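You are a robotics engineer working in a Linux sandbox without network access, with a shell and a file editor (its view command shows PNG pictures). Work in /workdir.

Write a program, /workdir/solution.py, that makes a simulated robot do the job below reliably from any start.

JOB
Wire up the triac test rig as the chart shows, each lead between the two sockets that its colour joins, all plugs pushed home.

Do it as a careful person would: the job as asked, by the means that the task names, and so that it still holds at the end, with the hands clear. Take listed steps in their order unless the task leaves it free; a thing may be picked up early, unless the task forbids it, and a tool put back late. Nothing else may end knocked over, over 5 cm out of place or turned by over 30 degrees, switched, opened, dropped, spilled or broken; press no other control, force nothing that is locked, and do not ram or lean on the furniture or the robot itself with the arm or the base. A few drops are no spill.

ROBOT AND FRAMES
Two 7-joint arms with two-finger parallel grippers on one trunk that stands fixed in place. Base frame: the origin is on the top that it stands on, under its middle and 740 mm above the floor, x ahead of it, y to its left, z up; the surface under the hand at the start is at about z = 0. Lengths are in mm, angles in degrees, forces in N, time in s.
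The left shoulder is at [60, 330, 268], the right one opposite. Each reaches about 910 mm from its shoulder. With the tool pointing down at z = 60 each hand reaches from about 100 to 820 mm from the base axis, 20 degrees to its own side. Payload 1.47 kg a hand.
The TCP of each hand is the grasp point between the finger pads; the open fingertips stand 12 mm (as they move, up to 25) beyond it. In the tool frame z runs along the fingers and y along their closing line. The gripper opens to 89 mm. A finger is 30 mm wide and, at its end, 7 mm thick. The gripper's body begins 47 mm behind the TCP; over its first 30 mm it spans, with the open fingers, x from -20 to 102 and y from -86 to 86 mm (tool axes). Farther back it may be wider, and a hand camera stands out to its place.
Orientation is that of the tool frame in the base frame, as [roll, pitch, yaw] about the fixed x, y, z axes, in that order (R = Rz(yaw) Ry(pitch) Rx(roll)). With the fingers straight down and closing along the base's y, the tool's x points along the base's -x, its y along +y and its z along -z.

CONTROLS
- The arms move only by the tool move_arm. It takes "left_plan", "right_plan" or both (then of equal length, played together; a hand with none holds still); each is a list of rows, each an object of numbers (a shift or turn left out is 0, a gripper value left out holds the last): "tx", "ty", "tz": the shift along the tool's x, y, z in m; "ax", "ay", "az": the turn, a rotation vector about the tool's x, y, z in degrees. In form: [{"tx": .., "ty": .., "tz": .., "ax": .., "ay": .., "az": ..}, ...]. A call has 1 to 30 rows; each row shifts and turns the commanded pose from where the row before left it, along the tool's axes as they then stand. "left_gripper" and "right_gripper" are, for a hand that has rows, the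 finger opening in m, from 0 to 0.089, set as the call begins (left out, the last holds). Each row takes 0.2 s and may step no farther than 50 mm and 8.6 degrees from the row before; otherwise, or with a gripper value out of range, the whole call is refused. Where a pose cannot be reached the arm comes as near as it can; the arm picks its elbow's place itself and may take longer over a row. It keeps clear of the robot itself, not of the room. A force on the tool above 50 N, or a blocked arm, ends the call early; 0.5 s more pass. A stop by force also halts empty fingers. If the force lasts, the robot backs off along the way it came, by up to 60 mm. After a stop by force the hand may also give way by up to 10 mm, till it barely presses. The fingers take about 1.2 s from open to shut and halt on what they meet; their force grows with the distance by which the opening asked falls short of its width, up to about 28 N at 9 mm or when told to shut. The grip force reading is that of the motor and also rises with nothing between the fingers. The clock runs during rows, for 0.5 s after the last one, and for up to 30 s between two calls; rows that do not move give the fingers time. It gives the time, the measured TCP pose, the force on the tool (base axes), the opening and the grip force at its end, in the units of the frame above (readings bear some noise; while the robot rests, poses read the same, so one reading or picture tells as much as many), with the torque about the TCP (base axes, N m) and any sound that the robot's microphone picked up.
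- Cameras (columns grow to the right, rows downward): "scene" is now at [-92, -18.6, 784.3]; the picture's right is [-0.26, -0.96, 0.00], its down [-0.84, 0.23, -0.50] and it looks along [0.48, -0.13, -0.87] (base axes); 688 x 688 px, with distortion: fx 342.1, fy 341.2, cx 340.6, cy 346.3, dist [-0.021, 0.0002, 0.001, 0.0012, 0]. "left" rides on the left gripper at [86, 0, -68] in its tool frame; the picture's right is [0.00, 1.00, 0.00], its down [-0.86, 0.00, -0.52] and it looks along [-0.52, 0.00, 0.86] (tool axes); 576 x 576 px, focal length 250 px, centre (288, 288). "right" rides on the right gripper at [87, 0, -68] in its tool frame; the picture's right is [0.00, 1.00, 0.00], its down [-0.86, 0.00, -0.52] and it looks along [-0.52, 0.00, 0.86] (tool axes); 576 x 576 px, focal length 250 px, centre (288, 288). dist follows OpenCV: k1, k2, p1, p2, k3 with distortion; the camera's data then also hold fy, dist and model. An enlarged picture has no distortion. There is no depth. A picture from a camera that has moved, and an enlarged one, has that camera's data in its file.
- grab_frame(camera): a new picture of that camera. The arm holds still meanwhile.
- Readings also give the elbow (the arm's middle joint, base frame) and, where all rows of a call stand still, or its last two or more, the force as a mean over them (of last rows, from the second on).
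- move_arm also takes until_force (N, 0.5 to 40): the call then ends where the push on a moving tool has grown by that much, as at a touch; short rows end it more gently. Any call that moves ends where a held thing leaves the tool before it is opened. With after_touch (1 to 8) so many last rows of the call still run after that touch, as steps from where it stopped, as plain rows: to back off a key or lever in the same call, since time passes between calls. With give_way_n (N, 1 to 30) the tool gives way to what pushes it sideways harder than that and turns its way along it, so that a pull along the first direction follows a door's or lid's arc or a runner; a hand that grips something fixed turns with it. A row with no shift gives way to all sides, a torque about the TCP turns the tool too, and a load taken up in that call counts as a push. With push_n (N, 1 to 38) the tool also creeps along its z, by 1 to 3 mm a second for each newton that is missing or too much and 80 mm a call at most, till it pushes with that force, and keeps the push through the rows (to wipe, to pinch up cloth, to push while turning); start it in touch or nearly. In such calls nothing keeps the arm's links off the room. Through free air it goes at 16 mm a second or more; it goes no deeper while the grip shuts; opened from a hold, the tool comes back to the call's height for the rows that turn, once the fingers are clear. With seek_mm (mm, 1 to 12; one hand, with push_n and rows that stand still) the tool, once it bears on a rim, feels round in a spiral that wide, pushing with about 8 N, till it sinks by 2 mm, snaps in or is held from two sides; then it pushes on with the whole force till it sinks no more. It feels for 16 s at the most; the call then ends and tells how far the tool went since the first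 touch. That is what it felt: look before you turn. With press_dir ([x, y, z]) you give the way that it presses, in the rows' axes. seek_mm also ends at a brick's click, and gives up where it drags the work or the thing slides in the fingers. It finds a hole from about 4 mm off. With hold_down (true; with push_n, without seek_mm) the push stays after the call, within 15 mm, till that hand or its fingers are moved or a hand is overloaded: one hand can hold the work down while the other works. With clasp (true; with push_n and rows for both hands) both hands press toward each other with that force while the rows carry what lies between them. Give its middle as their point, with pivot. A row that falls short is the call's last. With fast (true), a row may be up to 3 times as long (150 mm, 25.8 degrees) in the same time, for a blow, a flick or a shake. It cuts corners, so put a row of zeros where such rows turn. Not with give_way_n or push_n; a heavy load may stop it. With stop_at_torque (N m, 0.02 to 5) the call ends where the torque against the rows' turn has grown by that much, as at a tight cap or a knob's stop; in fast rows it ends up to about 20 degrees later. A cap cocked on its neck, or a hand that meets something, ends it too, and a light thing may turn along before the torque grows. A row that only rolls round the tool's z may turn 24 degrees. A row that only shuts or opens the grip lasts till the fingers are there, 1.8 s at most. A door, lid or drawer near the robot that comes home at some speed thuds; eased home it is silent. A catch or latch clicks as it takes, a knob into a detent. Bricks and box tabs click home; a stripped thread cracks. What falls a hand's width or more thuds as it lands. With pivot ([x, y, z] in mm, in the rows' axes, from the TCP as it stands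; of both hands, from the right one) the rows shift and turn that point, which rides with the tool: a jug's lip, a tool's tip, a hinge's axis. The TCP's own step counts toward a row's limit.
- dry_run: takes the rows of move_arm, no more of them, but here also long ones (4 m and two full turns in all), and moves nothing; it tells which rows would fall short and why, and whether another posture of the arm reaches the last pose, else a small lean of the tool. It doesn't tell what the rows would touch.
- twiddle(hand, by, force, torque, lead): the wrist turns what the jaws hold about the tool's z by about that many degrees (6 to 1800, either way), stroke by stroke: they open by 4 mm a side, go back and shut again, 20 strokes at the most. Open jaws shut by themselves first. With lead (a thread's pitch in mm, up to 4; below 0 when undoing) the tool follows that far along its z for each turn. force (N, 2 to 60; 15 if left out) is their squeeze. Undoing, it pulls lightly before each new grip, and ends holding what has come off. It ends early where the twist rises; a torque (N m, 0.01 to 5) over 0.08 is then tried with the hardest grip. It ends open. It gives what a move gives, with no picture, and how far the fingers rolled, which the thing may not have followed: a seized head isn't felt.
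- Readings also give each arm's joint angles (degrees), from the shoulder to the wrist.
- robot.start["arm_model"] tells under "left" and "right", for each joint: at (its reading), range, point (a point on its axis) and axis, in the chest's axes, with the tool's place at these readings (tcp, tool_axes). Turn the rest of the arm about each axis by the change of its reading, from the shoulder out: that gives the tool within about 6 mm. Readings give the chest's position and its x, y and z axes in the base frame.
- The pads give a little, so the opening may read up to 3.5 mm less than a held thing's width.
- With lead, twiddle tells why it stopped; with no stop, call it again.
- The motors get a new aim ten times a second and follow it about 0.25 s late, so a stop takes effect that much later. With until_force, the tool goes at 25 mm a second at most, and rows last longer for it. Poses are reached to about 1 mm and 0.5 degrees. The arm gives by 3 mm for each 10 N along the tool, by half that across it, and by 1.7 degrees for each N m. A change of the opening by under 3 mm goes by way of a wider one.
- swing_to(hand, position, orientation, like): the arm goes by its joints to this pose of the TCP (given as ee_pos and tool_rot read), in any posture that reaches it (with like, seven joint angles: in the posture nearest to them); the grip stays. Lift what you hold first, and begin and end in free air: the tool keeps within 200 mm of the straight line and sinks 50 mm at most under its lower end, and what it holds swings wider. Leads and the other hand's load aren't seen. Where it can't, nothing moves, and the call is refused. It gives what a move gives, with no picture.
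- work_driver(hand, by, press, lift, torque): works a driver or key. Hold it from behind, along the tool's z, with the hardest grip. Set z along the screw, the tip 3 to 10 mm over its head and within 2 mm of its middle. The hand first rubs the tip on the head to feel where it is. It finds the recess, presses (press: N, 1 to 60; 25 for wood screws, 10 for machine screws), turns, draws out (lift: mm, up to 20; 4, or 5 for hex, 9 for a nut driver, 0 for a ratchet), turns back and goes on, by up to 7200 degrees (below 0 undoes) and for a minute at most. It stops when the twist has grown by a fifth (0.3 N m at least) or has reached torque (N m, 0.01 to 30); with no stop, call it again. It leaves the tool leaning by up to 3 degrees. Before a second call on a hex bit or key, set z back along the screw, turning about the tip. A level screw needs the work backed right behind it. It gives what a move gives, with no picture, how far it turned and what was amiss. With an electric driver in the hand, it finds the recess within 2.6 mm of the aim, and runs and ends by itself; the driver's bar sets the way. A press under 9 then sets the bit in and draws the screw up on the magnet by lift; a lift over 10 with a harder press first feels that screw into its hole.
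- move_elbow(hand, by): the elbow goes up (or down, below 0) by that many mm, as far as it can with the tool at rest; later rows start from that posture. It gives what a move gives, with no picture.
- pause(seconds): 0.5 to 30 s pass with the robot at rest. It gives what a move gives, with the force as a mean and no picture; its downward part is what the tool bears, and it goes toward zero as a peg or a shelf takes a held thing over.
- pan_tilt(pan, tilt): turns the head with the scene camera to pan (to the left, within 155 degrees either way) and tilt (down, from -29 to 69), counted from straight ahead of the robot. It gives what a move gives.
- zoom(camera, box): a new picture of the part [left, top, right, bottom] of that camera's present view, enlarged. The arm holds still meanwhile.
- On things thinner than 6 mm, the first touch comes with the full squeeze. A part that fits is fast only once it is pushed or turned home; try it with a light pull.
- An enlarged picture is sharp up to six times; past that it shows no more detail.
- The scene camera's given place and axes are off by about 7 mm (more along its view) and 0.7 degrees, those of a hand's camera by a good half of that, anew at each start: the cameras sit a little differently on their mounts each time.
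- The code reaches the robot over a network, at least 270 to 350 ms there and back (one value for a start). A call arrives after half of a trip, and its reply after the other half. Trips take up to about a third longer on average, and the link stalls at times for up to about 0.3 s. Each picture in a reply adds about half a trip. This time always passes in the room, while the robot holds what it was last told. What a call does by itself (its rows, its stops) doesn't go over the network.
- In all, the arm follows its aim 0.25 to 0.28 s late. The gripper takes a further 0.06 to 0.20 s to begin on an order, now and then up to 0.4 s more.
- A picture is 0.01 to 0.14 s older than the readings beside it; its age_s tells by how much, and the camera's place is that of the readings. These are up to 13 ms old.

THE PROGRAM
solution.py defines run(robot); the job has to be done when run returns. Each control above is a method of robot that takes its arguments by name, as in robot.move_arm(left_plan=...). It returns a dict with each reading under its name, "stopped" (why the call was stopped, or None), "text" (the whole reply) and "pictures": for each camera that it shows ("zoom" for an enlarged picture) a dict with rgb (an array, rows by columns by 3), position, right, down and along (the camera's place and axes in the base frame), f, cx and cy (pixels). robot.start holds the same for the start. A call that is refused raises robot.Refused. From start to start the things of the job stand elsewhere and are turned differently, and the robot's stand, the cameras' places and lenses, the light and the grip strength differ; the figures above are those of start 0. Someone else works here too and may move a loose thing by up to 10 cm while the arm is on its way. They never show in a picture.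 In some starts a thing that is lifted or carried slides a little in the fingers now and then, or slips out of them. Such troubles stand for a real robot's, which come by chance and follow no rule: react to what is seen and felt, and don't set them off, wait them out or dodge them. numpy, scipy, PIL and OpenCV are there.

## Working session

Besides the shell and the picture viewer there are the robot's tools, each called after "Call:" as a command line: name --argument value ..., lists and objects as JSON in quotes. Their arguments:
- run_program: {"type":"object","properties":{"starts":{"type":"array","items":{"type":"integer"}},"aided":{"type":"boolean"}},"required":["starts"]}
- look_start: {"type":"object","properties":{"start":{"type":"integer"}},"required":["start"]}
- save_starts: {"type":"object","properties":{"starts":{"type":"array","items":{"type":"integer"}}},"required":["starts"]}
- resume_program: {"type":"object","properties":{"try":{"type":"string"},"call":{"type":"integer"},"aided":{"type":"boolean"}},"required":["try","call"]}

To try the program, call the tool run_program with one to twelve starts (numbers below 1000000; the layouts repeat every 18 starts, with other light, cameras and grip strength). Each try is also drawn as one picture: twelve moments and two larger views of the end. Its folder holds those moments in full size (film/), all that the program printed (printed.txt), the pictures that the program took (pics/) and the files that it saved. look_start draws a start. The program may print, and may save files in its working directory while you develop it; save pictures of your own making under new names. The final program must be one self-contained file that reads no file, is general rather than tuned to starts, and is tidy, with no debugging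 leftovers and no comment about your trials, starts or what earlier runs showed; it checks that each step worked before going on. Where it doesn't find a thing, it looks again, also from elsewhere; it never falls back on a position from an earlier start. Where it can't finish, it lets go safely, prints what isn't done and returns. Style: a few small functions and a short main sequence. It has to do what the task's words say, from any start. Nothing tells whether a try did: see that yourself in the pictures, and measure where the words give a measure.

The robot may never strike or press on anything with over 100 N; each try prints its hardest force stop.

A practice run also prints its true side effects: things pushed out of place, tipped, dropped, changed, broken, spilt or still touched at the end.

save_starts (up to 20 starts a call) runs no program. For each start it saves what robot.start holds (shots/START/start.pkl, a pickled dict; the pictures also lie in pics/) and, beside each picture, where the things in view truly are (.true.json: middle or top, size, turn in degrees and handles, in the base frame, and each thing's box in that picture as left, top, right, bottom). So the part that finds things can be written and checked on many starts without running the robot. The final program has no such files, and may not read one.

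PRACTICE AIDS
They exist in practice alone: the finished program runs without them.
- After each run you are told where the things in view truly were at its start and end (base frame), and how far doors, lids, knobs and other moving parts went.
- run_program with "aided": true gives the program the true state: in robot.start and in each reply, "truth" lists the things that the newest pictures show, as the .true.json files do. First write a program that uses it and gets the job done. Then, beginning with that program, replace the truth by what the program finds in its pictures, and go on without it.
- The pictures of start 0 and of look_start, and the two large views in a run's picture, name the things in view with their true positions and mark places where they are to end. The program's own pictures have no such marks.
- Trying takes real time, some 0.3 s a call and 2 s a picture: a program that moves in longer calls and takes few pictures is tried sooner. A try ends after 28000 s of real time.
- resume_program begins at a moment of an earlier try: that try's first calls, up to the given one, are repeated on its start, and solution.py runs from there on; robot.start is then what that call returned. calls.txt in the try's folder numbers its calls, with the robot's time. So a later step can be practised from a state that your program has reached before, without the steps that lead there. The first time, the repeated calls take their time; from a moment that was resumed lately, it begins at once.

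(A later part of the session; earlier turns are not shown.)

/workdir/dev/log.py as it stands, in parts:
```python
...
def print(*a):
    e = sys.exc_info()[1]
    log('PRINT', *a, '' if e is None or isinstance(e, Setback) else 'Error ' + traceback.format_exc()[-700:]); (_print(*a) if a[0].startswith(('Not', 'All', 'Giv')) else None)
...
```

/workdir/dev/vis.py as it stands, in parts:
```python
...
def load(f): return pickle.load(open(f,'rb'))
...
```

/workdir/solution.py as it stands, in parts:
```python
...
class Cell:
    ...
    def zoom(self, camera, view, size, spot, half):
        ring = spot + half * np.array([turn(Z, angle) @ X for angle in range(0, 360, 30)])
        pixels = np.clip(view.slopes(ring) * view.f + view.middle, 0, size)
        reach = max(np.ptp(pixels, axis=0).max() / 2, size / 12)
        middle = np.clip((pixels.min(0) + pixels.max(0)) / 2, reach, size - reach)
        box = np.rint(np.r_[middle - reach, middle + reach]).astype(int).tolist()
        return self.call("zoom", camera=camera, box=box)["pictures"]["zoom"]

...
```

Call:
run_program --starts '[219,220,221,225,227,228,229,231,232,233,234,235]'

```text
start 219: the program ran to its end; ended at 1352 s after 593 calls; force stops 0; side effects: none; picture: runs/039_start219/film.png
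truly, at the start (base frame, mm): black lead middle [268.0, 275.0, 3.0]; black plug middle [169.0, 254.0, 6.0], turned -62.0 degrees; black plug middle [187.0, 220.0, 6.0], turned -62.0 degrees; blue lead middle [305.0, 163.0, 3.0]; blue plug middle [207.0, 181.0, 6.0], turned -90.0 degrees; blue plug middle [207.0, 143.0, 6.0], turned -90.0 degrees; green lead middle [214.0, 28.0, 3.0]; green plug middle [164.0, 9.0, 6.0], turned -119.0 degrees; green plug middle [146.0, -25.0, 6.0], turned -119.0 degrees; red lead middle [461.0, -290.0, 3.0]; red plug middle [364.0, -269.0, 6.0], turned -91.0 degrees; red plug middle [363.0, -307.0, 6.0], turned -91.0 degrees; yellow lead middle [381.0, -333.0, 3.0]; yellow plug middle [279.0, -328.0, 6.0], turned -74.0 degrees; yellow plug middle [289.0, -364.0, 6.0], turned -74.0 degrees; purple lead middle [307.0, -435.0, 3.0]
truly, at the end (base frame, mm): black lead middle [281.0, -69.0, 97.0]; black plug middle [295.0, -161.0, 58.0], turned 17.0 degrees; black plug middle [349.0, 0.0, 58.0], turned 177.0 degrees; blue lead middle [235.0, -41.0, 67.0]; blue plug middle [284.0, -86.0, 58.0], turned 19.0 degrees; blue plug middle [274.0, -10.0, 58.0], turned 176.0 degrees; green lead middle [321.0, -88.0, 79.0]; green plug middle [290.0, -123.0, 58.0], turned -63.0 degrees; green plug middle [280.0, -48.0, 58.0], turned 78.0 degrees; red lead middle [406.0, -85.0, 71.0]; red plug middle [354.0, -38.0, 58.0], turned -162.0 degrees; red plug middle [369.0, -151.0, 58.0], turned -3.0 degrees; yellow lead middle [411.0, -125.0, 76.0]; yellow plug middle [359.0, -76.0, 58.0], turned -161.0 degrees; yellow plug middle [374.0, -189.0, 58.0], turned -3.0 degrees; purple lead middle [290.0, -132.0, 117.0]
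The green lead: the plug is not seen to hang still.
The green lead: stopped in row 9 (right hand): the arm was blocked (forearm on something outside); the commanded pose is now the measured one.
All leads are plugged in.

start 220: the program ran to its end; ended at 3270 s after 1591 calls; force stops 1, the hardest at 50 N; side effects: dim block1 tipped; dim block1 was pushed out of place; picture: runs/039_start220/film.png
truly, at the start (base frame, mm): black lead middle [346.0, 174.0, 3.0]; black plug middle [246.0, 178.0, 6.0], turned -82.0 degrees; black plug middle [252.0, 140.0, 6.0], turned -82.0 degrees; blue lead middle [261.0, 12.0, 3.0]; blue plug middle [163.0, -2.0, 6.0], turned -72.0 degrees; blue plug middle [175.0, -37.0, 6.0], turned -72.0 degrees; green lead middle [351.0, 0.0, 4.0]; green plug middle [253.0, 17.0, 6.0], turned -88.0 degrees; green plug middle [253.0, -25.0, 6.0], turned -87.0 degrees; red lead middle [280.0, -263.0, 38.0]; red plug middle [195.0, -261.0, 6.0], turned -83.0 degrees; red plug middle [199.0, -299.0, 6.0], turned -83.0 degrees; yellow lead middle [348.0, -367.0, 4.0]; yellow plug middle [254.0, -399.0, 6.0], turned -61.0 degrees; yellow plug middle [272.0, -432.0, 6.0], turned -60.0 degrees; purple lead middle [274.0, -423.0, 3.0]
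truly, at the end (base frame, mm): black lead middle [374.0, -156.0, 106.0]; black plug middle [364.0, -248.0, 58.0], turned 2.0 degrees; black plug middle [457.0, -107.0, 58.0], turned 162.0 degrees; blue lead middle [325.0, -124.0, 103.0]; blue plug middle [373.0, -173.0, 58.0], turned 4.0 degrees; blue plug middle [383.0, -97.0, 58.0], turned 161.0 degrees; green lead middle [277.0, 39.0, 13.0]; green plug middle [260.0, -58.0, 6.0], turned 78.0 degrees; green plug middle [249.0, -53.0, 6.0], turned 170.0 degrees; red lead middle [399.0, -199.0, 96.0]; red plug middle [452.0, -145.0, 58.0], turned -90.0 degrees; red plug middle [438.0, -258.0, 58.0], turned -107.0 degrees; yellow lead middle [493.0, -240.0, 99.0]; yellow plug middle [448.0, -182.0, 58.0], turned -78.0 degrees; yellow plug middle [433.0, -295.0, 58.0], turned -18.0 degrees; purple lead middle [367.0, -219.0, 118.0]
The yellow lead: the plug does not sit square in the fingers.
The green lead: the fingers met something on their way to the plug.
The green lead: the fingers met something on their way to the plug.
The green lead: no plug is seen hanging.
The green lead: no plug is seen hanging.
The green lead: no plug is seen hanging.
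The green lead: no plug is seen hanging.
The green lead: no plug is seen hanging.
The green lead: the fingers closed on nothing, or on something other than the plug.
The green lead: the lead is caught or has slipped.
The green lead: no plug is seen hanging.
The green lead: no plug is seen hanging.
The green lead: no plug is seen hanging.
The green lead: no plug is seen hanging.
The green lead: no plug is seen hanging.
The green lead: the plug is no longer where it was seen.
The green lead: the fingers met something on their way to the plug.
The green lead: the fingers met something on their way to the plug.
The green lead: the plug is no longer where it was seen.
The green lead: the fingers met something on their way to the plug.
The green lead: the plug is no longer where it was seen.
Not done: the green lead.

start 221: the program ran to its end; ended at 1318 s after 567 calls; force stops 0; side effects: none; picture: runs/039_start221/film.png
truly, at the start (base frame, mm): black lead middle [385.0, 132.0, 3.0]; black plug middle [310.0, 197.0, 6.0], turned -120.0 degrees; black plug middle [291.0, 164.0, 6.0], turned -120.0 degrees; blue lead middle [256.0, -16.0, 3.0]; blue plug middle [164.0, 16.0, 6.0], turned -104.0 degrees; blue plug middle [155.0, -21.0, 6.0], turned -104.0 degrees; green lead middle [467.0, 71.0, 3.0]; green plug middle [371.0, 44.0, 6.0], turned -63.0 degrees; green plug middle [388.0, 10.0, 6.0], turned -63.0 degrees; red lead middle [261.0, -189.0, 3.0]; red plug middle [167.0, -222.0, 6.0], turned -60.0 degrees; red plug middle [186.0, -255.0, 6.0], turned -60.0 degrees; yellow lead middle [296.0, -379.0, 3.0]; yellow plug middle [197.0, -377.0, 6.0], turned -80.0 degrees; yellow plug middle [203.0, -414.0, 6.0], turned -80.0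 degrees; purple lead middle [318.0, -495.0, 3.0]
truly, at the end (base frame, mm): black lead middle [338.0, -121.0, 111.0]; black plug middle [343.0, -213.0, 58.0], turned 14.0 degrees; black plug middle [411.0, -58.0, 58.0], turned 173.0 degrees; blue lead middle [293.0, -92.0, 70.0]; blue plug middle [340.0, -137.0, 58.0], turned 14.0 degrees; blue plug middle [336.0, -61.0, 58.0], turned 172.0 degrees; green lead middle [288.0, -132.0, 111.0]; green plug middle [341.0, -175.0, 58.0], turned 15.0 degrees; green plug middle [338.0, -99.0, 58.0], turned 172.0 degrees; red lead middle [463.0, -131.0, 82.0]; red plug middle [413.0, -96.0, 58.0], turned -78.0 degrees; red plug middle [418.0, -210.0, 58.0], turned -8.0 degrees; yellow lead middle [466.0, -187.0, 81.0]; yellow plug middle [415.0, -134.0, 58.0], turned -166.0 degrees; yellow plug middle [420.0, -248.0, 58.0], turned -8.0 degrees; purple lead middle [341.0, -183.0, 116.0]
All leads are plugged in.

start 225: the program ran to its end; ended at 1839 s after 792 calls; force stops 0; side effects: none; picture: runs/039_start225/film.png
truly, at the start (base frame, mm): black lead middle [293.0, 120.0, 3.0]; black plug middle [198.0, 152.0, 6.0], turned -98.0 degrees; black plug middle [193.0, 114.0, 6.0], turned -98.0 degrees; blue lead middle [195.0, -17.0, 3.0]; blue plug middle [97.0, -35.0, 6.0], turned -69.0 degrees; blue plug middle [111.0, -70.0, 6.0], turned -69.0 degrees; green lead middle [376.0, -12.0, 3.0]; green plug middle [277.0, -5.0, 6.0], turned -83.0 degrees; green plug middle [281.0, -42.0, 6.0], turned -83.0 degrees; red lead middle [255.0, -385.0, 7.0]; red plug middle [175.0, -328.0, 6.0], turned -116.0 degrees; red plug middle [158.0, -362.0, 6.0], turned -116.0 degrees; yellow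 lead middle [335.0, -414.0, 3.0]; yellow plug middle [235.0, -414.0, 6.0], turned -79.0 degrees; yellow plug middle [243.0, -451.0, 6.0], turned -79.0 degrees; purple lead middle [196.0, -492.0, 3.0]
truly, at the end (base frame, mm): black lead middle [321.0, -153.0, 98.0]; black plug middle [324.0, -245.0, 58.0], turned 11.0 degrees; black plug middle [397.0, -92.0, 58.0], turned 170.0 degrees; blue lead middle [276.0, -121.0, 73.0]; blue plug middle [323.0, -169.0, 58.0], turned 12.0 degrees; blue plug middle [322.0, -93.0, 58.0], turned 170.0 degrees; green lead middle [369.0, -156.0, 127.0]; green plug middle [323.0, -131.0, 58.0], turned -99.0 degrees; green plug middle [323.0, -207.0, 58.0], turned -79.0 degrees; red lead middle [438.0, -168.0, 70.0]; red plug middle [398.0, -130.0, 58.0], turned -166.0 degrees; red plug middle [399.0, -244.0, 58.0], turned -12.0 degrees; yellow lead middle [450.0, -221.0, 113.0]; yellow plug middle [398.0, -168.0, 59.0], turned -78.0 degrees; yellow plug middle [399.0, -282.0, 58.0], turned -10.0 degrees; purple lead middle [322.0, -213.0, 114.0]
The red lead: the fingers closed on nothing, or on something other than the plug.
The red lead: the fingers closed on nothing, or on something other than the plug.
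The red lead: the fingers closed on nothing, or on something other than the plug.
The red lead: the plug is not between the fingers.
The red lead: the plug is not between the fingers.
The red lead: the plug is not between the fingers.
The red lead: the plug is not between the fingers.
The purple lead: no plug is seen hanging.
All leads are plugged in.

start 227: the program ran to its end; ended at 1491 s after 651 calls; force stops 0; side effects: none; picture: runs/039_start227/film.png
truly, at the start (base frame, mm): black lead middle [243.0, 96.0, 3.0]; black plug middle [145.0, 112.0, 6.0], turned -88.0 degrees; black plug middle [146.0, 74.0, 6.0], turned -88.0 degrees; blue lead middle [388.0, 144.0, 3.0]; blue plug middle [293.0, 171.0, 6.0], turned -95.0 degrees; blue plug middle [290.0, 133.0, 6.0], turned -95.0 degrees; green lead middle [269.0, 43.0, 3.0]; green plug middle [181.0, 19.0, 6.0], turned -78.0 degrees; green plug middle [188.0, -18.0, 6.0], turned -78.0 degrees; red lead middle [251.0, -252.0, 3.0]; red plug middle [176.0, -183.0, 6.0], turned -110.0 degrees; red plug middle [164.0, -219.0, 6.0], turned -110.0 degrees; yellow lead middle [288.0, -349.0, 4.0]; yellow plug middle [208.0, -289.0, 6.0], turned -114.0 degrees; yellow plug middle [191.0, -325.0, 6.0], turned -117.0 degrees; purple lead middle [313.0, -354.0, 4.0]
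truly, at the end (base frame, mm): black lead middle [304.0, -68.0, 96.0]; black plug middle [302.0, -162.0, 58.0], turned 10.0 degrees; black plug middle [382.0, -13.0, 58.0], turned 167.0 degrees; blue lead middle [254.0, -44.0, 63.0]; blue plug middle [304.0, -86.0, 58.0], turned 9.0 degrees; blue plug middle [307.0, -10.0, 58.0], turned 168.0 degrees; green lead middle [256.0, -86.0, 96.0]; green plug middle [303.0, -124.0, 58.0], turned 10.0 degrees; green plug middle [305.0, -48.0, 58.0], turned 148.0 degrees; red lead middle [335.0, -105.0, 110.0]; red plug middle [377.0, -165.0, 58.0], turned -1.0 degrees; red plug middle [380.0, -51.0, 58.0], turned 168.0 degrees; yellow lead middle [420.0, -147.0, 74.0]; yellow plug middle [379.0, -89.0, 58.0], turned -171.0 degrees; yellow plug middle [376.0, -203.0, 58.0], turned 78.0 degrees; purple lead middle [300.0, -131.0, 109.0]
The green lead: the fingers met something on their way to the plug.
The green lead: the hands meet something on their way down.
The red lead: the plug is not seen to hang still.
All leads are plugged in.

start 228: the program ran to its end; ended at 1293 s after 580 calls; force stops 0; side effects: none; picture: runs/039_start228/film.png
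truly, at the start (base frame, mm): black lead middle [308.0, 187.0, 3.0]; black plug middle [214.0, 220.0, 6.0], turned -99.0 degrees; black plug middle [209.0, 182.0, 6.0], turned -99.0 degrees; blue lead middle [236.0, 110.0, 4.0]; blue plug middle [137.0, 111.0, 6.0], turned -78.0 degrees; blue plug middle [145.0, 74.0, 6.0], turned -78.0 degrees; green lead middle [313.0, 96.0, 3.0]; green plug middle [214.0, 91.0, 6.0], turned -77.0 degrees; green plug middle [222.0, 54.0, 6.0], turned -77.0 degrees; red lead middle [373.0, -281.0, 3.0]; red plug middle [275.0, -264.0, 6.0], turned -89.0 degrees; red plug middle [276.0, -302.0, 6.0], turned -89.0 degrees; yellow lead middle [248.0, -315.0, 5.0]; yellow plug middle [155.0, -274.0, 6.0], turned -83.0 degrees; yellow plug middle [159.0, -311.0, 6.0], turned -83.0 degrees; purple lead middle [270.0, -356.0, 3.0]
truly, at the end (base frame, mm): black lead middle [285.0, -69.0, 105.0]; black plug middle [289.0, -161.0, 58.0], turned 12.0 degrees; black plug middle [360.0, -6.0, 58.0], turned 172.0 degrees; blue lead middle [232.0, -41.0, 88.0]; blue plug middle [287.0, -85.0, 58.0], turned 13.0 degrees; blue plug middle [285.0, -9.0, 58.0], turned 171.0 degrees; green lead middle [233.0, -86.0, 100.0]; green plug middle [288.0, -123.0, 58.0], turned 13.0 degrees; green plug middle [286.0, -47.0, 58.0], turned 171.0 degrees; red lead middle [410.0, -98.0, 120.0]; red plug middle [361.0, -44.0, 58.0], turned -78.0 degrees; red plug middle [364.0, -158.0, 58.0], turned -9.0 degrees; yellow lead middle [406.0, -151.0, 63.0]; yellow plug middle [362.0, -82.0, 58.0], turned -167.0 degrees; yellow plug middle [365.0, -196.0, 58.0], turned -9.0 degrees; purple lead middle [288.0, -128.0, 111.0]
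All leads are plugged in.

start 229: the program ran to its end; ended at 1321 s after 573 calls; force stops 0; side effects: none; picture: runs/039_start229/film.png
truly, at the start (base frame, mm): black lead middle [461.0, 194.0, 3.0]; black plug middle [373.0, 240.0, 6.0], turned -107.0 degrees; black plug middle [362.0, 203.0, 6.0], turned -107.0 degrees; blue lead middle [392.0, 158.0, 3.0]; blue plug middle [291.0, 171.0, 6.0], turned -74.0 degrees; blue plug middle [302.0, 134.0, 6.0], turned -74.0 degrees; green lead middle [287.0, 48.0, 3.0]; green plug middle [191.0, 62.0, 6.0], turned -92.0 degrees; green plug middle [189.0, 24.0, 6.0], turned -92.0 degrees; red lead middle [261.0, -223.0, 3.0]; red plug middle [162.0, -208.0, 6.0], turned -64.0 degrees; red plug middle [179.0, -242.0, 6.0], turned -64.0 degrees; yellow lead middle [324.0, -293.0, 3.0]; yellow plug middle [226.0, -305.0, 6.0], turned -72.0 degrees; yellow plug middle [237.0, -341.0, 6.0], turned -72.0 degrees; purple lead middle [450.0, -455.0, 3.0]
truly, at the end (base frame, mm): black lead middle [312.0, -56.0, 108.0]; black plug middle [317.0, -149.0, 58.0], turned 13.0 degrees; black plug middle [385.0, 6.0, 58.0], turned 172.0 degrees; blue lead middle [266.0, -22.0, 77.0]; blue plug middle [314.0, -73.0, 58.0], turned 14.0 degrees; blue plug middle [310.0, 3.0, 58.0], turned 172.0 degrees; green lead middle [262.0, -74.0, 102.0]; green plug middle [316.0, -111.0, 58.0], turned 14.0 degrees; green plug middle [312.0, -35.0, 58.0], turned 172.0 degrees; red lead middle [437.0, -96.0, 73.0]; red plug middle [387.0, -32.0, 58.0], turned -75.0 degrees; red plug middle [392.0, -146.0, 58.0], turned -8.0 degrees; yellow lead middle [443.0, -121.0, 108.0]; yellow plug middle [389.0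, -70.0, 58.0], turned -69.0 degrees; yellow plug middle [394.0, -184.0, 58.0], turned -8.0 degrees; purple lead middle [315.0, -128.0, 123.0]
The yellow lead: the hands meet something on their way down.
All leads are plugged in.

start 231: the program ran to its end; ended at 1273 s after 576 calls; force stops 0; side effects: none; picture: runs/039_start231/film.png
truly, at the start (base frame, mm): black lead middle [416.0, 56.0, 3.0]; black plug middle [322.0, 88.0, 6.0], turned -98.0 degrees; black plug middle [317.0, 50.0, 6.0], turned -98.0 degrees; blue lead middle [311.0, 32.0, 5.0]; blue plug middle [217.0, 58.0, 6.0], turned -97.0 degrees; blue plug middle [212.0, 20.0, 6.0], turned -97.0 degrees; green lead middle [350.0, -17.0, 3.0]; green plug middle [261.0, -62.0, 6.0], turned -52.0 degrees; green plug middle [285.0, -92.0, 6.0], turned -52.0 degrees; red lead middle [252.0, -317.0, 3.0]; red plug middle [163.0, -363.0, 6.0], turned -51.0 degrees; red plug middle [187.0, -393.0, 6.0], turned -51.0 degrees; yellow lead middle [230.0, -421.0, 3.0]; purple lead middle [219.0, -609.0, 3.0]; wiring chart middle [600.0, -247.0, 133.0], turned -93.0 degrees; triac test rig middle [365.0, -259.0, 30.0], turned -94.0 degrees
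truly, at the end (base frame, mm): black lead middle [326.0, -221.0, 106.0]; black plug middle [322.0, -314.0, 58.0], turned 7.0 degrees; black plug middle [406.0, -167.0, 58.0], turned 166.0 degrees; blue lead middle [316.0, -199.0, 73.0]; blue plug middle [326.0, -238.0, 58.0], turned -94.0 degrees; blue plug middle [331.0, -162.0, 58.0], turned -94.0 degrees; green lead middle [273.0, -233.0, 100.0]; green plug middle [324.0, -276.0, 58.0], turned 7.0 degrees; green plug middle [329.0, -200.0, 58.0], turned 165.0 degrees; red lead middle [453.0, -246.0, 84.0]; red plug middle [404.0, -204.0, 58.0], turned -82.0 degrees; red plug middle [396.0, -318.0, 58.0], turned -14.0 degrees; yellow lead middle [447.0, -295.0, 115.0]; yellow plug middle [401.0, -242.0, 59.0], turned -83.0 degrees; yellow plug middle [394.0, -356.0, 58.0], turned -15.0 degrees; purple lead middle [321.0, -288.0, 117.0]
The blue lead: the plug is not seen to hang still.
The purple lead: no plug is seen hanging.
All leads are plugged in.

start 232: the program ran to its end; ended at 1208 s after 540 calls; force stops 0; side effects: none; picture: runs/039_start232/film.png
truly, at the start (base frame, mm): black lead middle [295.0, 162.0, 3.0]; black plug middle [201.0, 192.0, 6.0], turned -98.0 degrees; black plug middle [194.0, 154.0, 6.0], turned -95.0 degrees; blue lead middle [368.0, 147.0, 4.0]; blue plug middle [270.0, 174.0, 6.0], turned -97.0 degrees; blue plug middle [273.0, 134.0, 6.0], turned -95.0 degrees; green lead middle [458.0, 73.0, 3.0]; green plug middle [362.0, 84.0, 6.0], turned -87.0 degrees; green plug middle [364.0, 47.0, 6.0], turned -87.0 degrees; red lead middle [312.0, -248.0, 3.0]; red plug middle [210.0, -249.0, 6.0], turned -71.0 degrees; yellow lead middle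 [471.0, -311.0, 3.0]; yellow plug middle [371.0, -314.0, 6.0], turned -77.0 degrees; yellow plug middle [379.0, -351.0, 6.0], turned -77.0 degrees; purple lead middle [267.0, -394.0, 3.0]; wiring chart middle [646.0, -121.0, 133.0], turned -80.0 degrees
truly, at the end (base frame, mm): black lead middle [345.0, -68.0, 96.0]; black plug middle [345.0, -160.0, 58.0], turned 9.0 degrees; black plug middle [422.0, -9.0, 58.0], turned 169.0 degrees; blue lead middle [302.0, -31.0, 71.0]; blue plug middle [346.0, -84.0, 58.0], turned 10.0 degrees; blue plug middle [347.0, -8.0, 58.0], turned 168.0 degrees; green lead middle [398.0, -91.0, 100.0]; green plug middle [346.0, -46.0, 58.0], turned 170.0 degrees; green plug middle [345.0, -122.0, 58.0], turned 9.0 degrees; red lead middle [466.0, -103.0, 73.0]; red plug middle [421.0, -47.0, 58.0], turned -169.0 degrees; red plug middle [420.0, -161.0, 58.0], turned -11.0 degrees; yellow lead middle [472.0, -148.0, 114.0]; yellow plug middle [421.0, -85.0, 58.0], turned -81.0 degrees; yellow plug middle [419.0, -199.0, 58.0], turned -100.0 degrees; purple lead middle [343.0, -129.0, 110.0]
All leads are plugged in.

start 233: the program ran to its end; ended at 1237 s after 562 calls; force stops 0; side effects: none; picture: runs/039_start233/film.png
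truly, at the start (base frame, mm): black lead middle [331.0, 288.0, 3.0]; black plug middle [233.0, 265.0, 6.0], turned -61.0 degrees; black plug middle [251.0, 232.0, 6.0], turned -61.0 degrees; blue lead middle [485.0, 103.0, 3.0]; blue plug middle [405.0, 162.0, 6.0], turned -115.0 degrees; blue plug middle [389.0, 127.0, 6.0], turned -115.0 degrees; green lead middle [354.0, 86.0, 3.0]; green plug middle [255.0, 98.0, 6.0], turned -85.0 degrees; green plug middle [259.0, 60.0, 6.0], turned -85.0 degrees; red lead middle [353.0, -254.0, 3.0]; red plug middle [254.0, -259.0, 6.0], turned -76.0 degrees; red plug middle [263.0, -296.0, 6.0], turned -76.0 degrees; yellow lead middle [280.0, -324.0, 3.0]; yellow plug middle [181.0, -307.0, 6.0], turned -85.0 degrees; yellow plug middle [184.0, -345.0, 6.0], turned -85.0 degrees; purple lead middle [398.0, -443.0, 3.0]
truly, at the end (base frame, mm): black lead middle [311.0, -66.0, 106.0]; black plug middle [310.0, -160.0, 58.0], turned 8.0 degrees; black plug middle [388.0, -9.0, 58.0], turned 168.0 degrees; blue lead middle [269.0, -31.0, 70.0]; blue plug middle [312.0, -84.0, 58.0], turned 10.0 degrees; blue plug middle [313.0, -8.0, 58.0], turned 168.0 degrees; green lead middle [258.0, -78.0, 104.0]; green plug middle [311.0, -122.0, 58.0], turned 9.0 degrees; green plug middle [312.0, -46.0, 58.0], turned 168.0 degrees; red lead middle [437.0, -91.0, 106.0]; red plug middle [387.0, -47.0, 58.0], turned -81.0 degrees; red plug middle [385.0, -161.0, 58.0], turned -12.0 degrees; yellow lead middle [438.0, -142.0, 108.0]; yellow plug middle [387.0, -85.0, 58.0], turned -81.0 degrees; yellow plug middle [385.0, -199.0, 58.0], turned -12.0 degrees; purple lead middle [312.0, -137.0, 126.0]
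All leads are plugged in.

start 234: the program ran to its end; ended at 1299 s after 574 calls; force stops 0; side effects: none; picture: runs/039_start234/film.png
truly, at the start (base frame, mm): black lead middle [484.0, 129.0, 3.0]; black plug middle [386.0, 146.0, 6.0], turned -89.0 degrees; black plug middle [386.0, 108.0, 6.0], turned -89.0 degrees; blue lead middle [303.0, 0.0, 3.0]; blue plug middle [205.0, 19.0, 6.0], turned -90.0 degrees; blue plug middle [205.0, -19.0, 6.0], turned -90.0 degrees; green lead middle [405.0, 26.0, 3.0]; green plug middle [308.0, 50.0, 6.0], turned -93.0 degrees; green plug middle [307.0, 12.0, 6.0], turned -93.0 degrees; red lead middle [291.0, -301.0, 3.0]; red plug middle [193.0, -276.0, 6.0], turned -89.0 degrees; red plug middle [194.0, -314.0, 6.0], turned -89.0 degrees; yellow lead middle [351.0, -400.0, 4.0]; yellow plug middle [251.0, -392.0, 6.0], turned -85.0 degrees; yellow plug middle [258.0, -430.0, 6.0], turned -84.0 degrees; purple lead middle [346.0, -447.0, 4.0]
truly, at the end (base frame, mm): black lead middle [336.0, -121.0, 106.0]; black plug middle [345.0, -213.0, 58.0], turned 14.0 degrees; black plug middle [408.0, -56.0, 58.0], turned 174.0 degrees; blue lead middle [290.0, -93.0, 73.0]; blue plug middle [339.0, -137.0, 58.0], turned 15.0 degrees; blue plug middle [334.0, -61.0, 58.0], turned 173.0 degrees; green lead middle [288.0, -132.0, 105.0]; green plug middle [342.0, -175.0, 58.0], turned 16.0 degrees; green plug middle [337.0, -99.0, 58.0], turned 176.0 degrees; red lead middle [462.0, -139.0, 110.0]; red plug middle [412.0, -93.0, 58.0], turned -164.0 degrees; red plug middle [420.0, -207.0, 58.0], turned -6.0 degrees; yellow lead middle [436.0, -191.0, 148.0]; yellow plug middle [414.0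, -131.0, 58.0], turned -76.0 degrees; yellow plug middle [423.0, -245.0, 58.0], turned -96.0 degrees; purple lead middle [341.0, -182.0, 114.0]
All leads are plugged in.

start 235: the program ran to its end; ended at 1304 s after 574 calls; force stops 0; side effects: none; picture: runs/039_start235/film.png
truly, at the start (base frame, mm): black lead middle [358.0, 200.0, 3.0]; black plug middle [270.0, 246.0, 6.0], turned -106.0 degrees; black plug middle [259.0, 209.0, 6.0], turned -106.0 degrees; blue lead middle [455.0, 103.0, 3.0]; blue plug middle [359.0, 115.0, 6.0], turned -86.0 degrees; blue plug middle [362.0, 77.0, 6.0], turned -86.0 degrees; green lead middle [244.0, -112.0, 3.0]; green plug middle [174.0, -42.0, 6.0], turned -124.0 degrees; green plug middle [152.0, -74.0, 6.0], turned -124.0 degrees; red lead middle [357.0, -234.0, 3.0]; red plug middle [260.0, -254.0, 6.0], turned -67.0 degrees; red plug middle [274.0, -289.0, 6.0], turned -67.0 degrees; yellow lead middle [253.0, -310.0, 3.0]; yellow plug middle [153.0, -292.0, 6.0], turned -69.0 degrees; yellow plug middle [167.0, -327.0, 6.0], turned -69.0 degrees; purple lead middle [363.0, -372.0, 3.0]
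truly, at the end (base frame, mm): black lead middle [321.0, -62.0, 105.0]; black plug middle [319.0, -153.0, 58.0], turned 7.0 degrees; black plug middle [401.0, -5.0, 58.0], turned 167.0 degrees; blue lead middle [276.0, -29.0, 77.0]; blue plug middle [322.0, -77.0, 58.0], turned 8.0 degrees; blue plug middle [326.0, -2.0, 58.0], turned 166.0 degrees; green lead middle [297.0, -86.0, 84.0]; green plug middle [321.0, -115.0, 58.0], turned 99.0 degrees; green plug middle [324.0, -39.0, 58.0], turned -104.0 degrees; red lead middle [444.0, -90.0, 76.0]; red plug middle [399.0, -43.0, 58.0], turned -82.0 degrees; red plug middle [394.0, -157.0, 58.0], turned -13.0 degrees; yellow lead middle [442.0, -139.0, 90.0]; yellow plug middle [397.0, -80.0, 58.0], turned -175.0 degrees; yellow plug middle [393.0, -195.0, 58.0], turned -14.0 degrees; purple lead middle [320.0, -124.0, 118.0]
All leads are plugged in.
```

```bash
cd /workdir; cmp solution.py dev/final_039.py && echo same; ls runs/039_start219/pics | tail -8; ls runs/039_start219/film runs/039_start220/film | tr '\n' ' '; python - <<'EOF'
import glob
from PIL import Image, ImageDraw
S=[219,220,221,225,227,228,229,231,232,233,234,235]
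o=Image.new('RGB',(2000,1500))
for k,s in enumerate(S):
    f=sorted([x for x in glob.glob(f'/workdir/runs/039_start{s}/pics/*zoom*') if not x.endswith('json')],key=lambda x:int(x.split('/')[-1].split('_')[0]))[-1]
    o.paste(Image.open(f).convert('RGB').resize((500,500)),(500*(k%4),500*(k//4))); ImageDraw.Draw(o).text((500*(k%4)+4,500*(k//4)+4),str(s)+' '+f.split('/')[-1],fill='yellow')
o.save('/tmp/a.png')
EOF
```

```text
same
617_zoom.json
617_zoom.png
642_zoom.json
642_zoom.png
645_zoom.json
645_zoom.png
650_zoom.json
650_zoom.png
runs/039_start219/film: 00_0s.png 01_36s.png 02_77s.png 03_153s.png 04_220s.png 05_321s.png 06_455s.png 07_628s.png 08_819s.png 09_1015s.png 10_1197s.png 11_1352s.png  runs/039_start220/film: 00_0s.png 01_79s.png 02_154s.png 03_315s.png 04_502s.png 05_865s.png 06_1066s.png 07_1486s.png 08_1830s.png 09_2508s.png 10_2937s.png 11_3270s.png 
```

View /tmp/a.png

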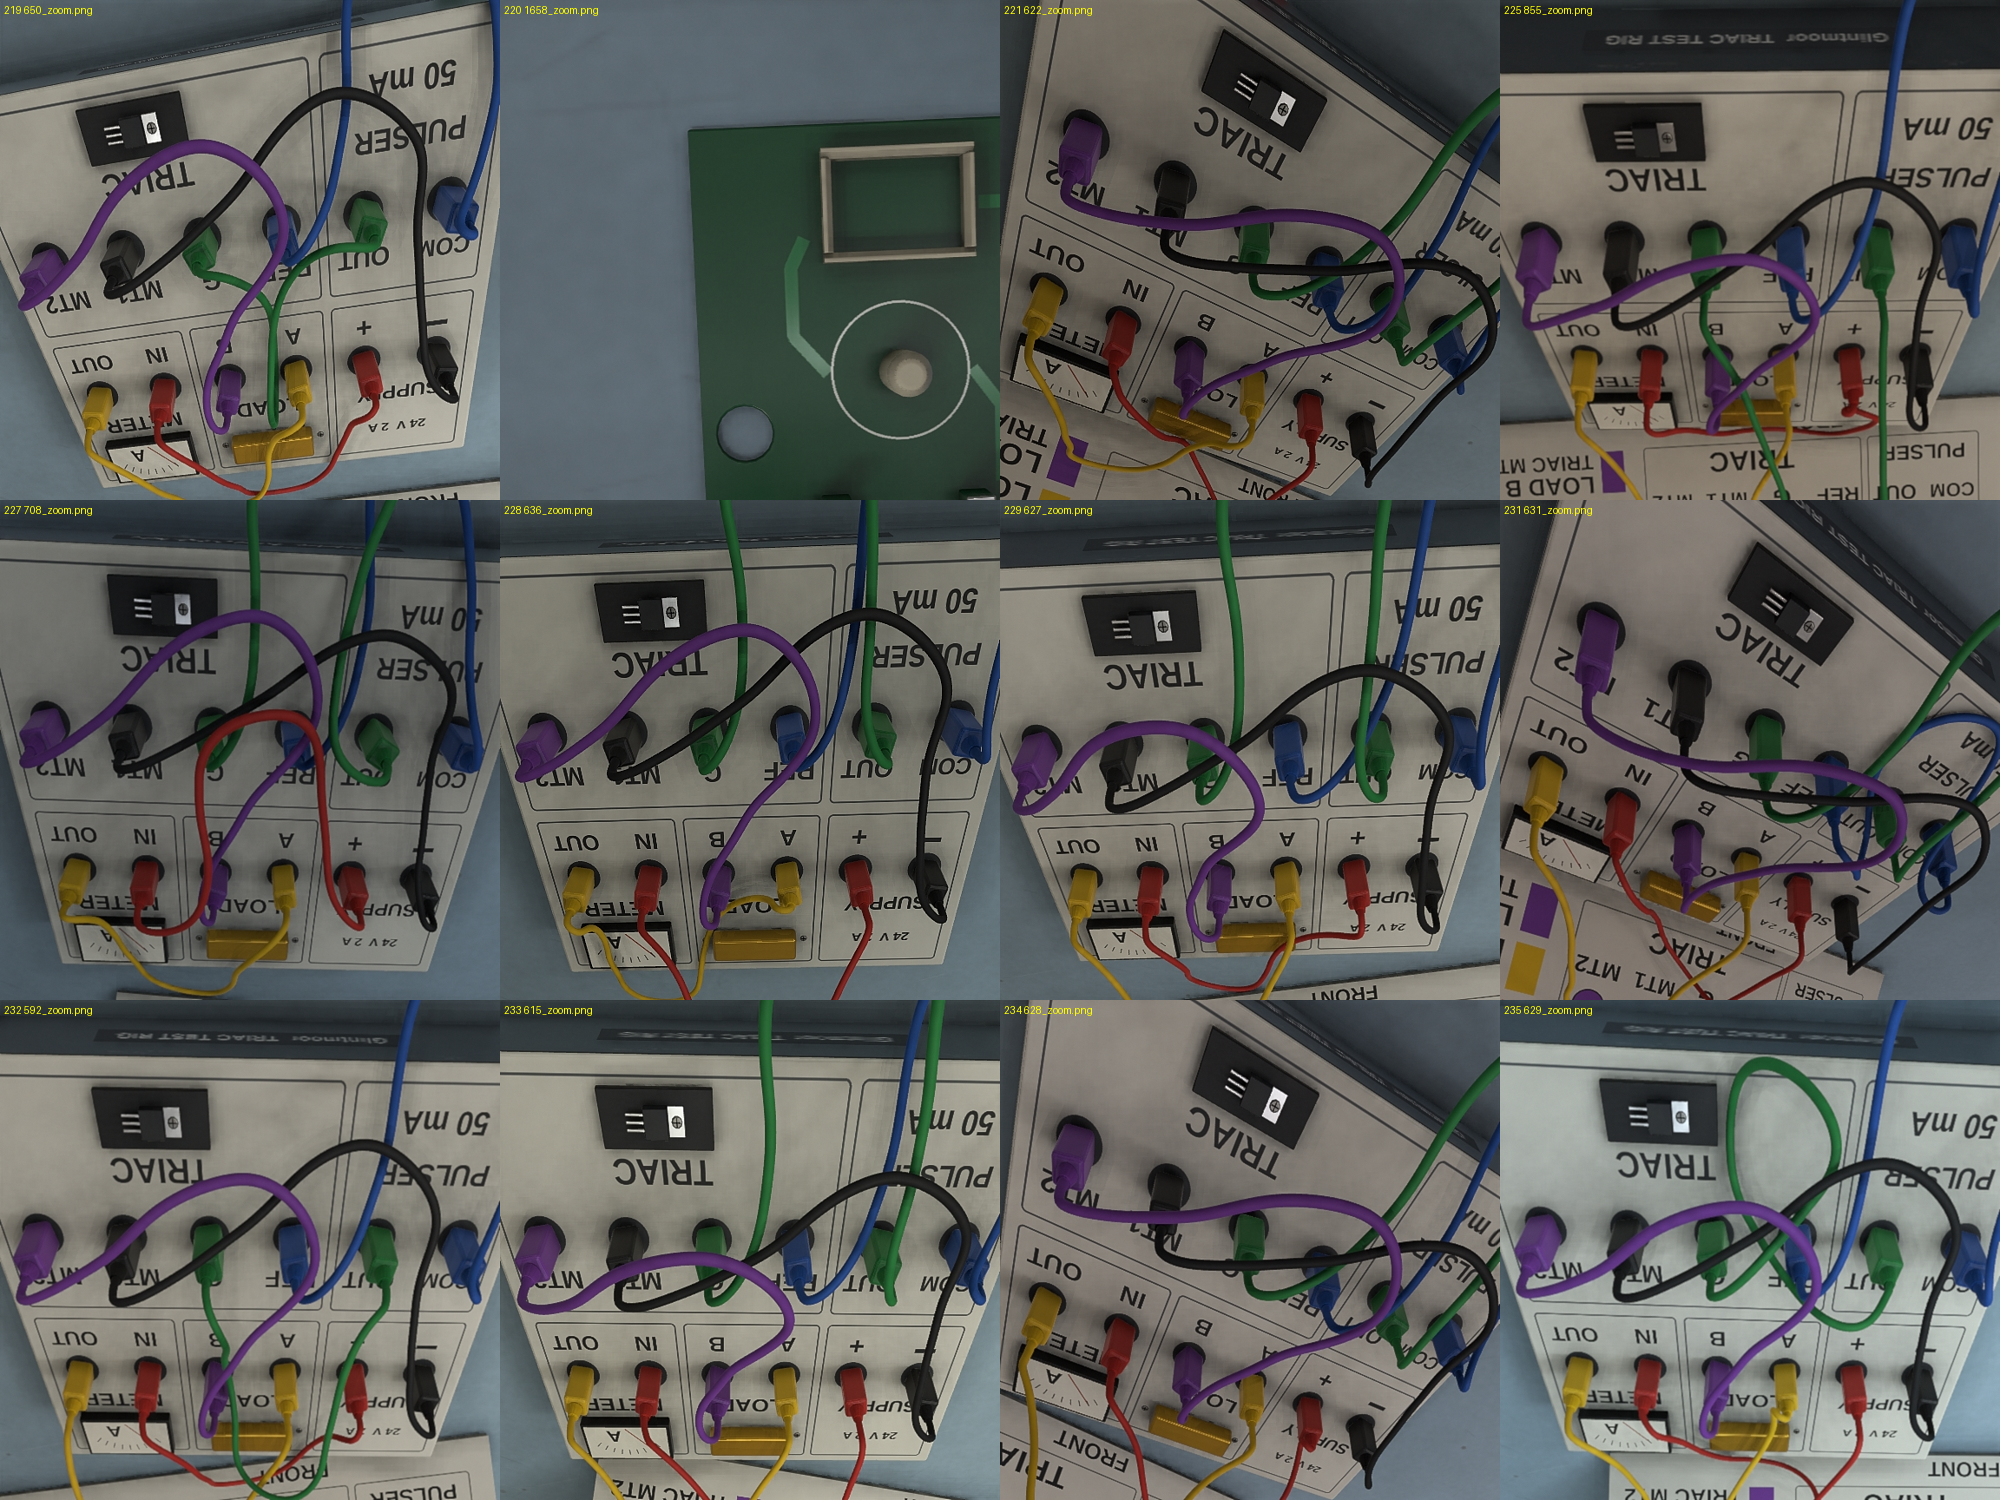

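View /workdir/runs/039_start220/film.png

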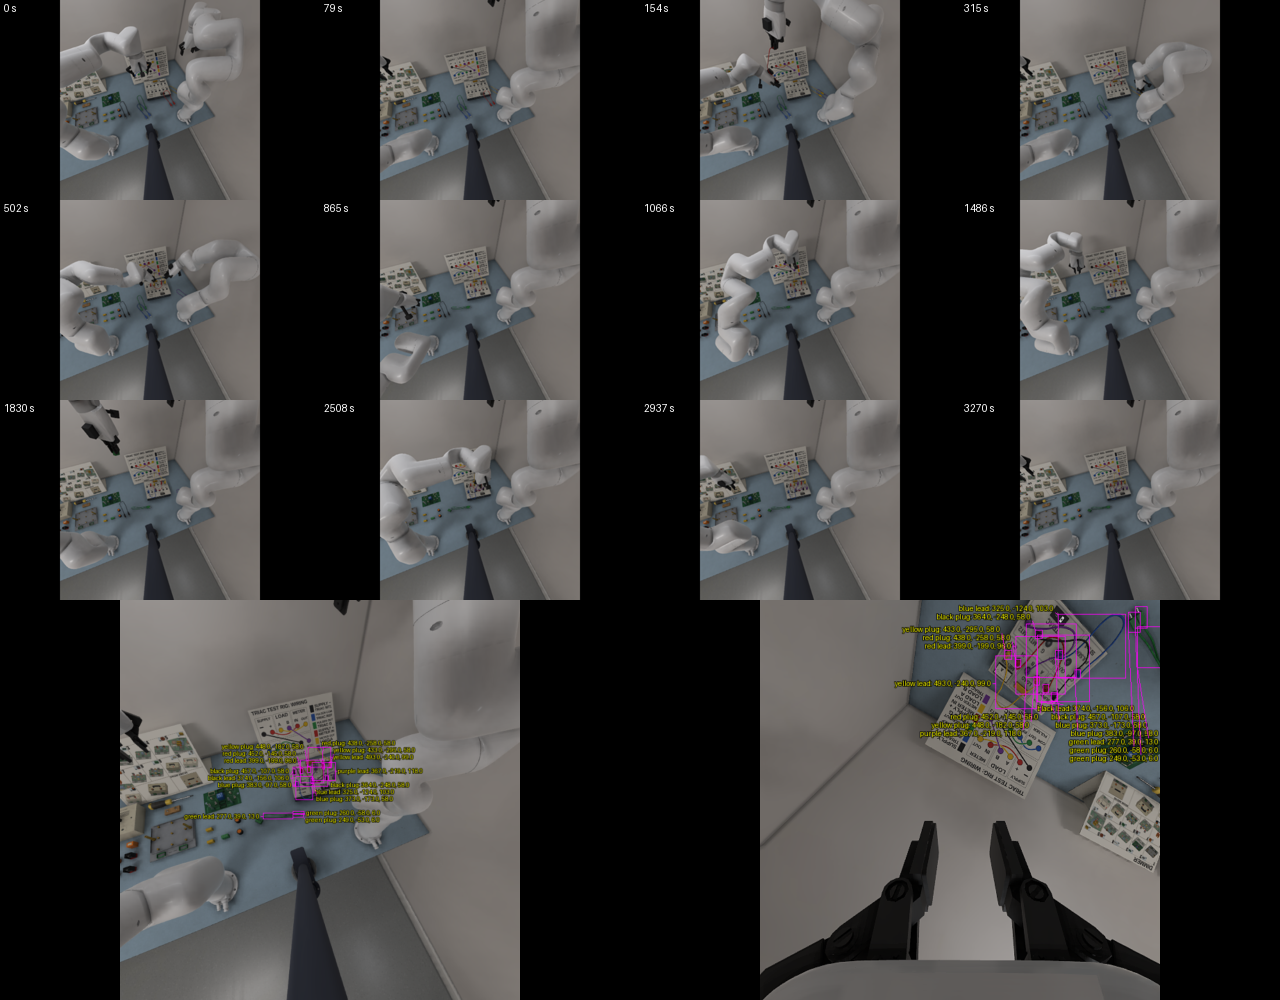

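View /workdir/runs/039_start219/film.png

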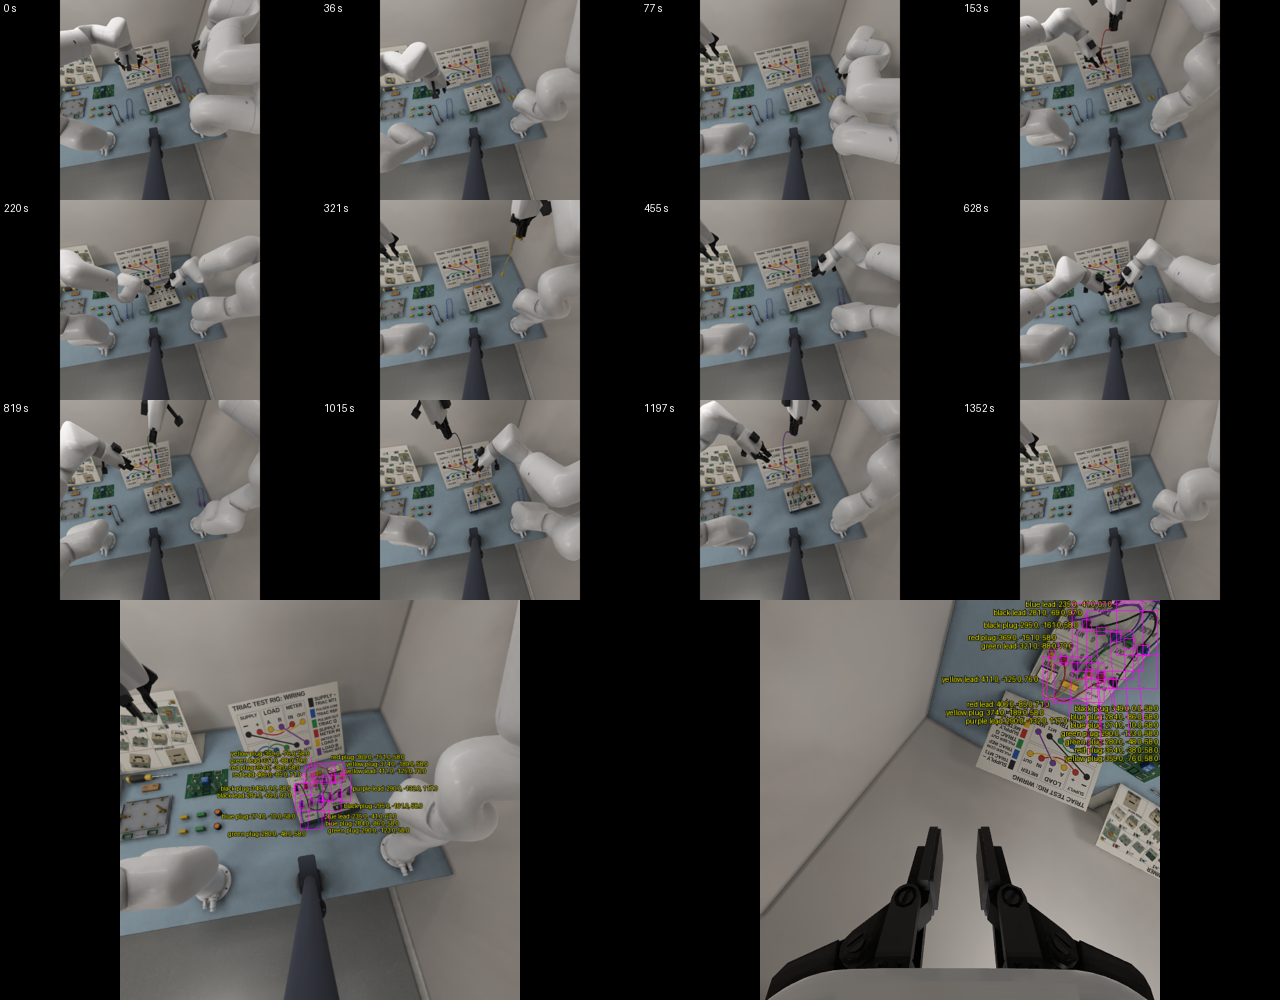

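```bash
cd /workdir; timeout 60 python - <<'EOF'
import glob,json
from PIL import Image, ImageDraw
F=sorted(glob.glob('/workdir/runs/039_start220/pics/*zoom.png'),key=lambda x:int(x.split('/')[-1].split('_')[0]))
sel=[]
for f in F:
    n=int(f.split('/')[-1].split('_')[0])
    if n<330: continue
    j=json.load(open(f[:-3]+'json')); p=j.get('position') or j.get('camera',{}).get('position')
    if p and p[2]<260: sel.append((f,p))
print(len(F),len(sel)); sel=sel[:15]
o=Image.new('RGB',(1750,1050))
for k,(f,p) in enumerate(sel):
    o.paste(Image.open(f).convert('RGB').resize((350,350)),(350*(k%5),350*(k//5))); ImageDraw.Draw(o).text((350*(k%5)+4,350*(k//5)+4),f.split('/')[-1]+str([round(x) for x in p]),fill='yellow')
o.save('/tmp/a.png')
EOF
cmp solution.py runs/039_start235/solution.py && echo "solution.py is the tested file"
```

```text
404 27
solution.py is the tested file
```

View /tmp/a.png

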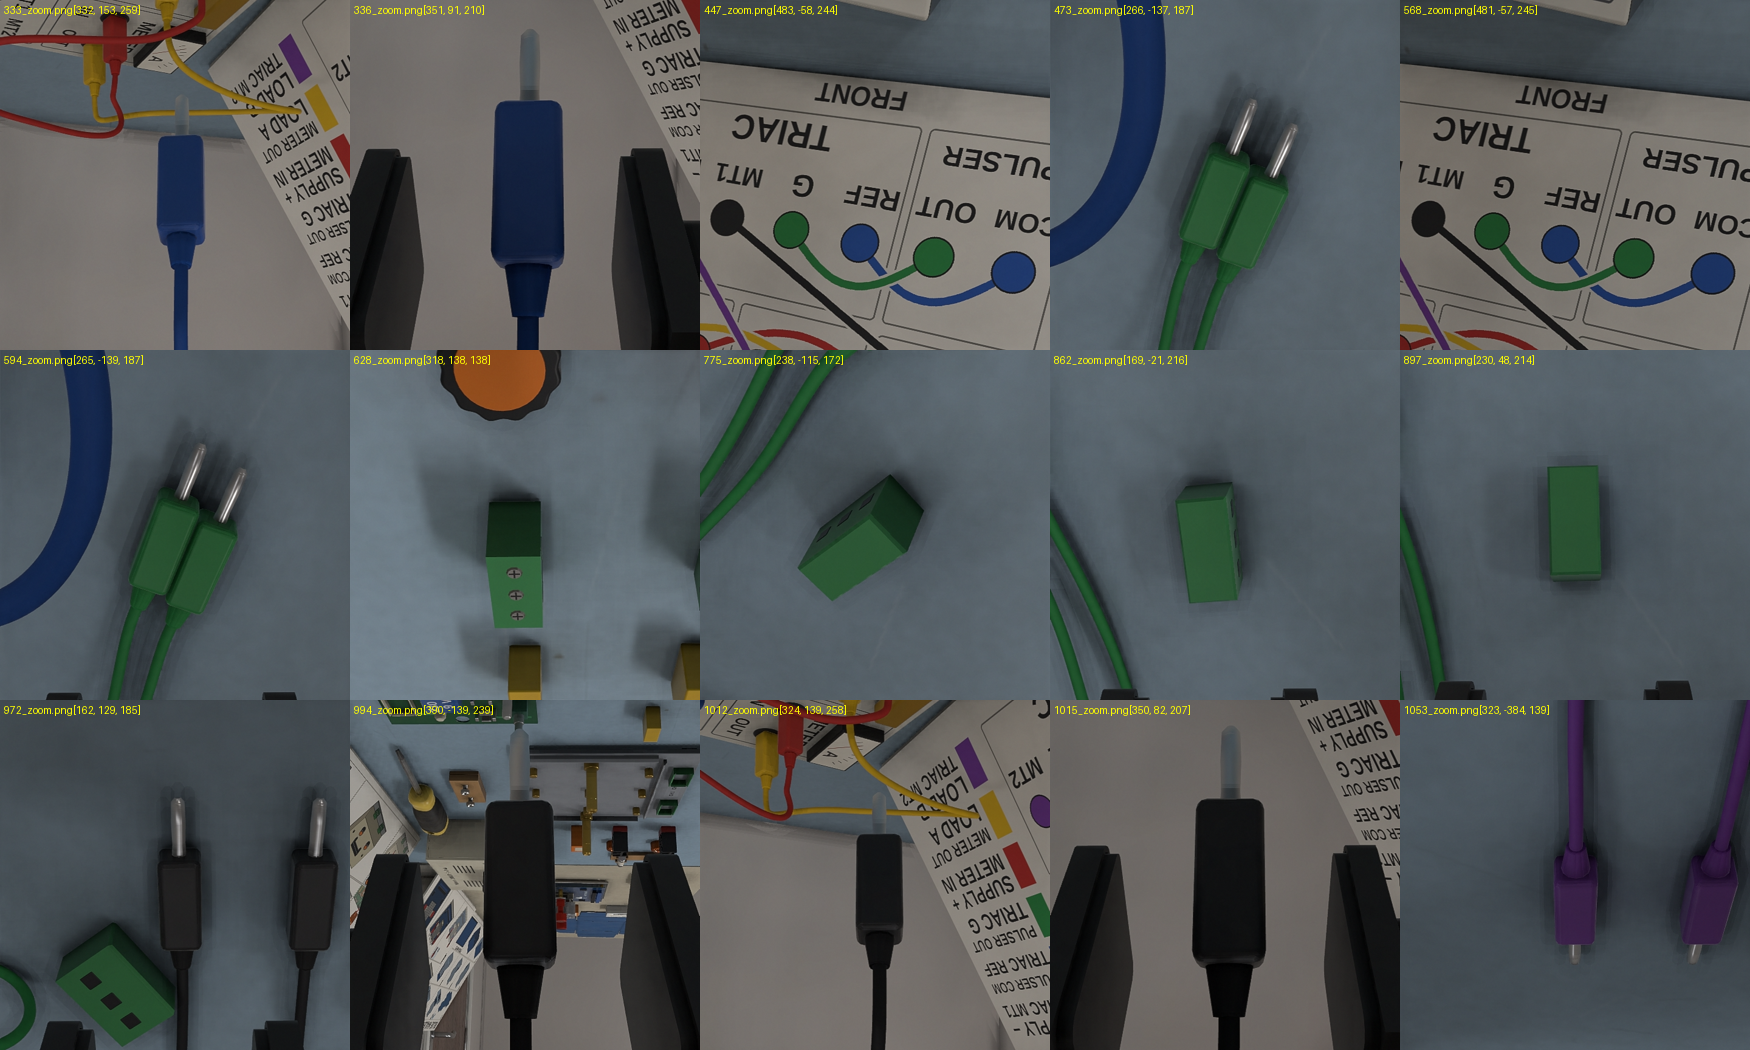

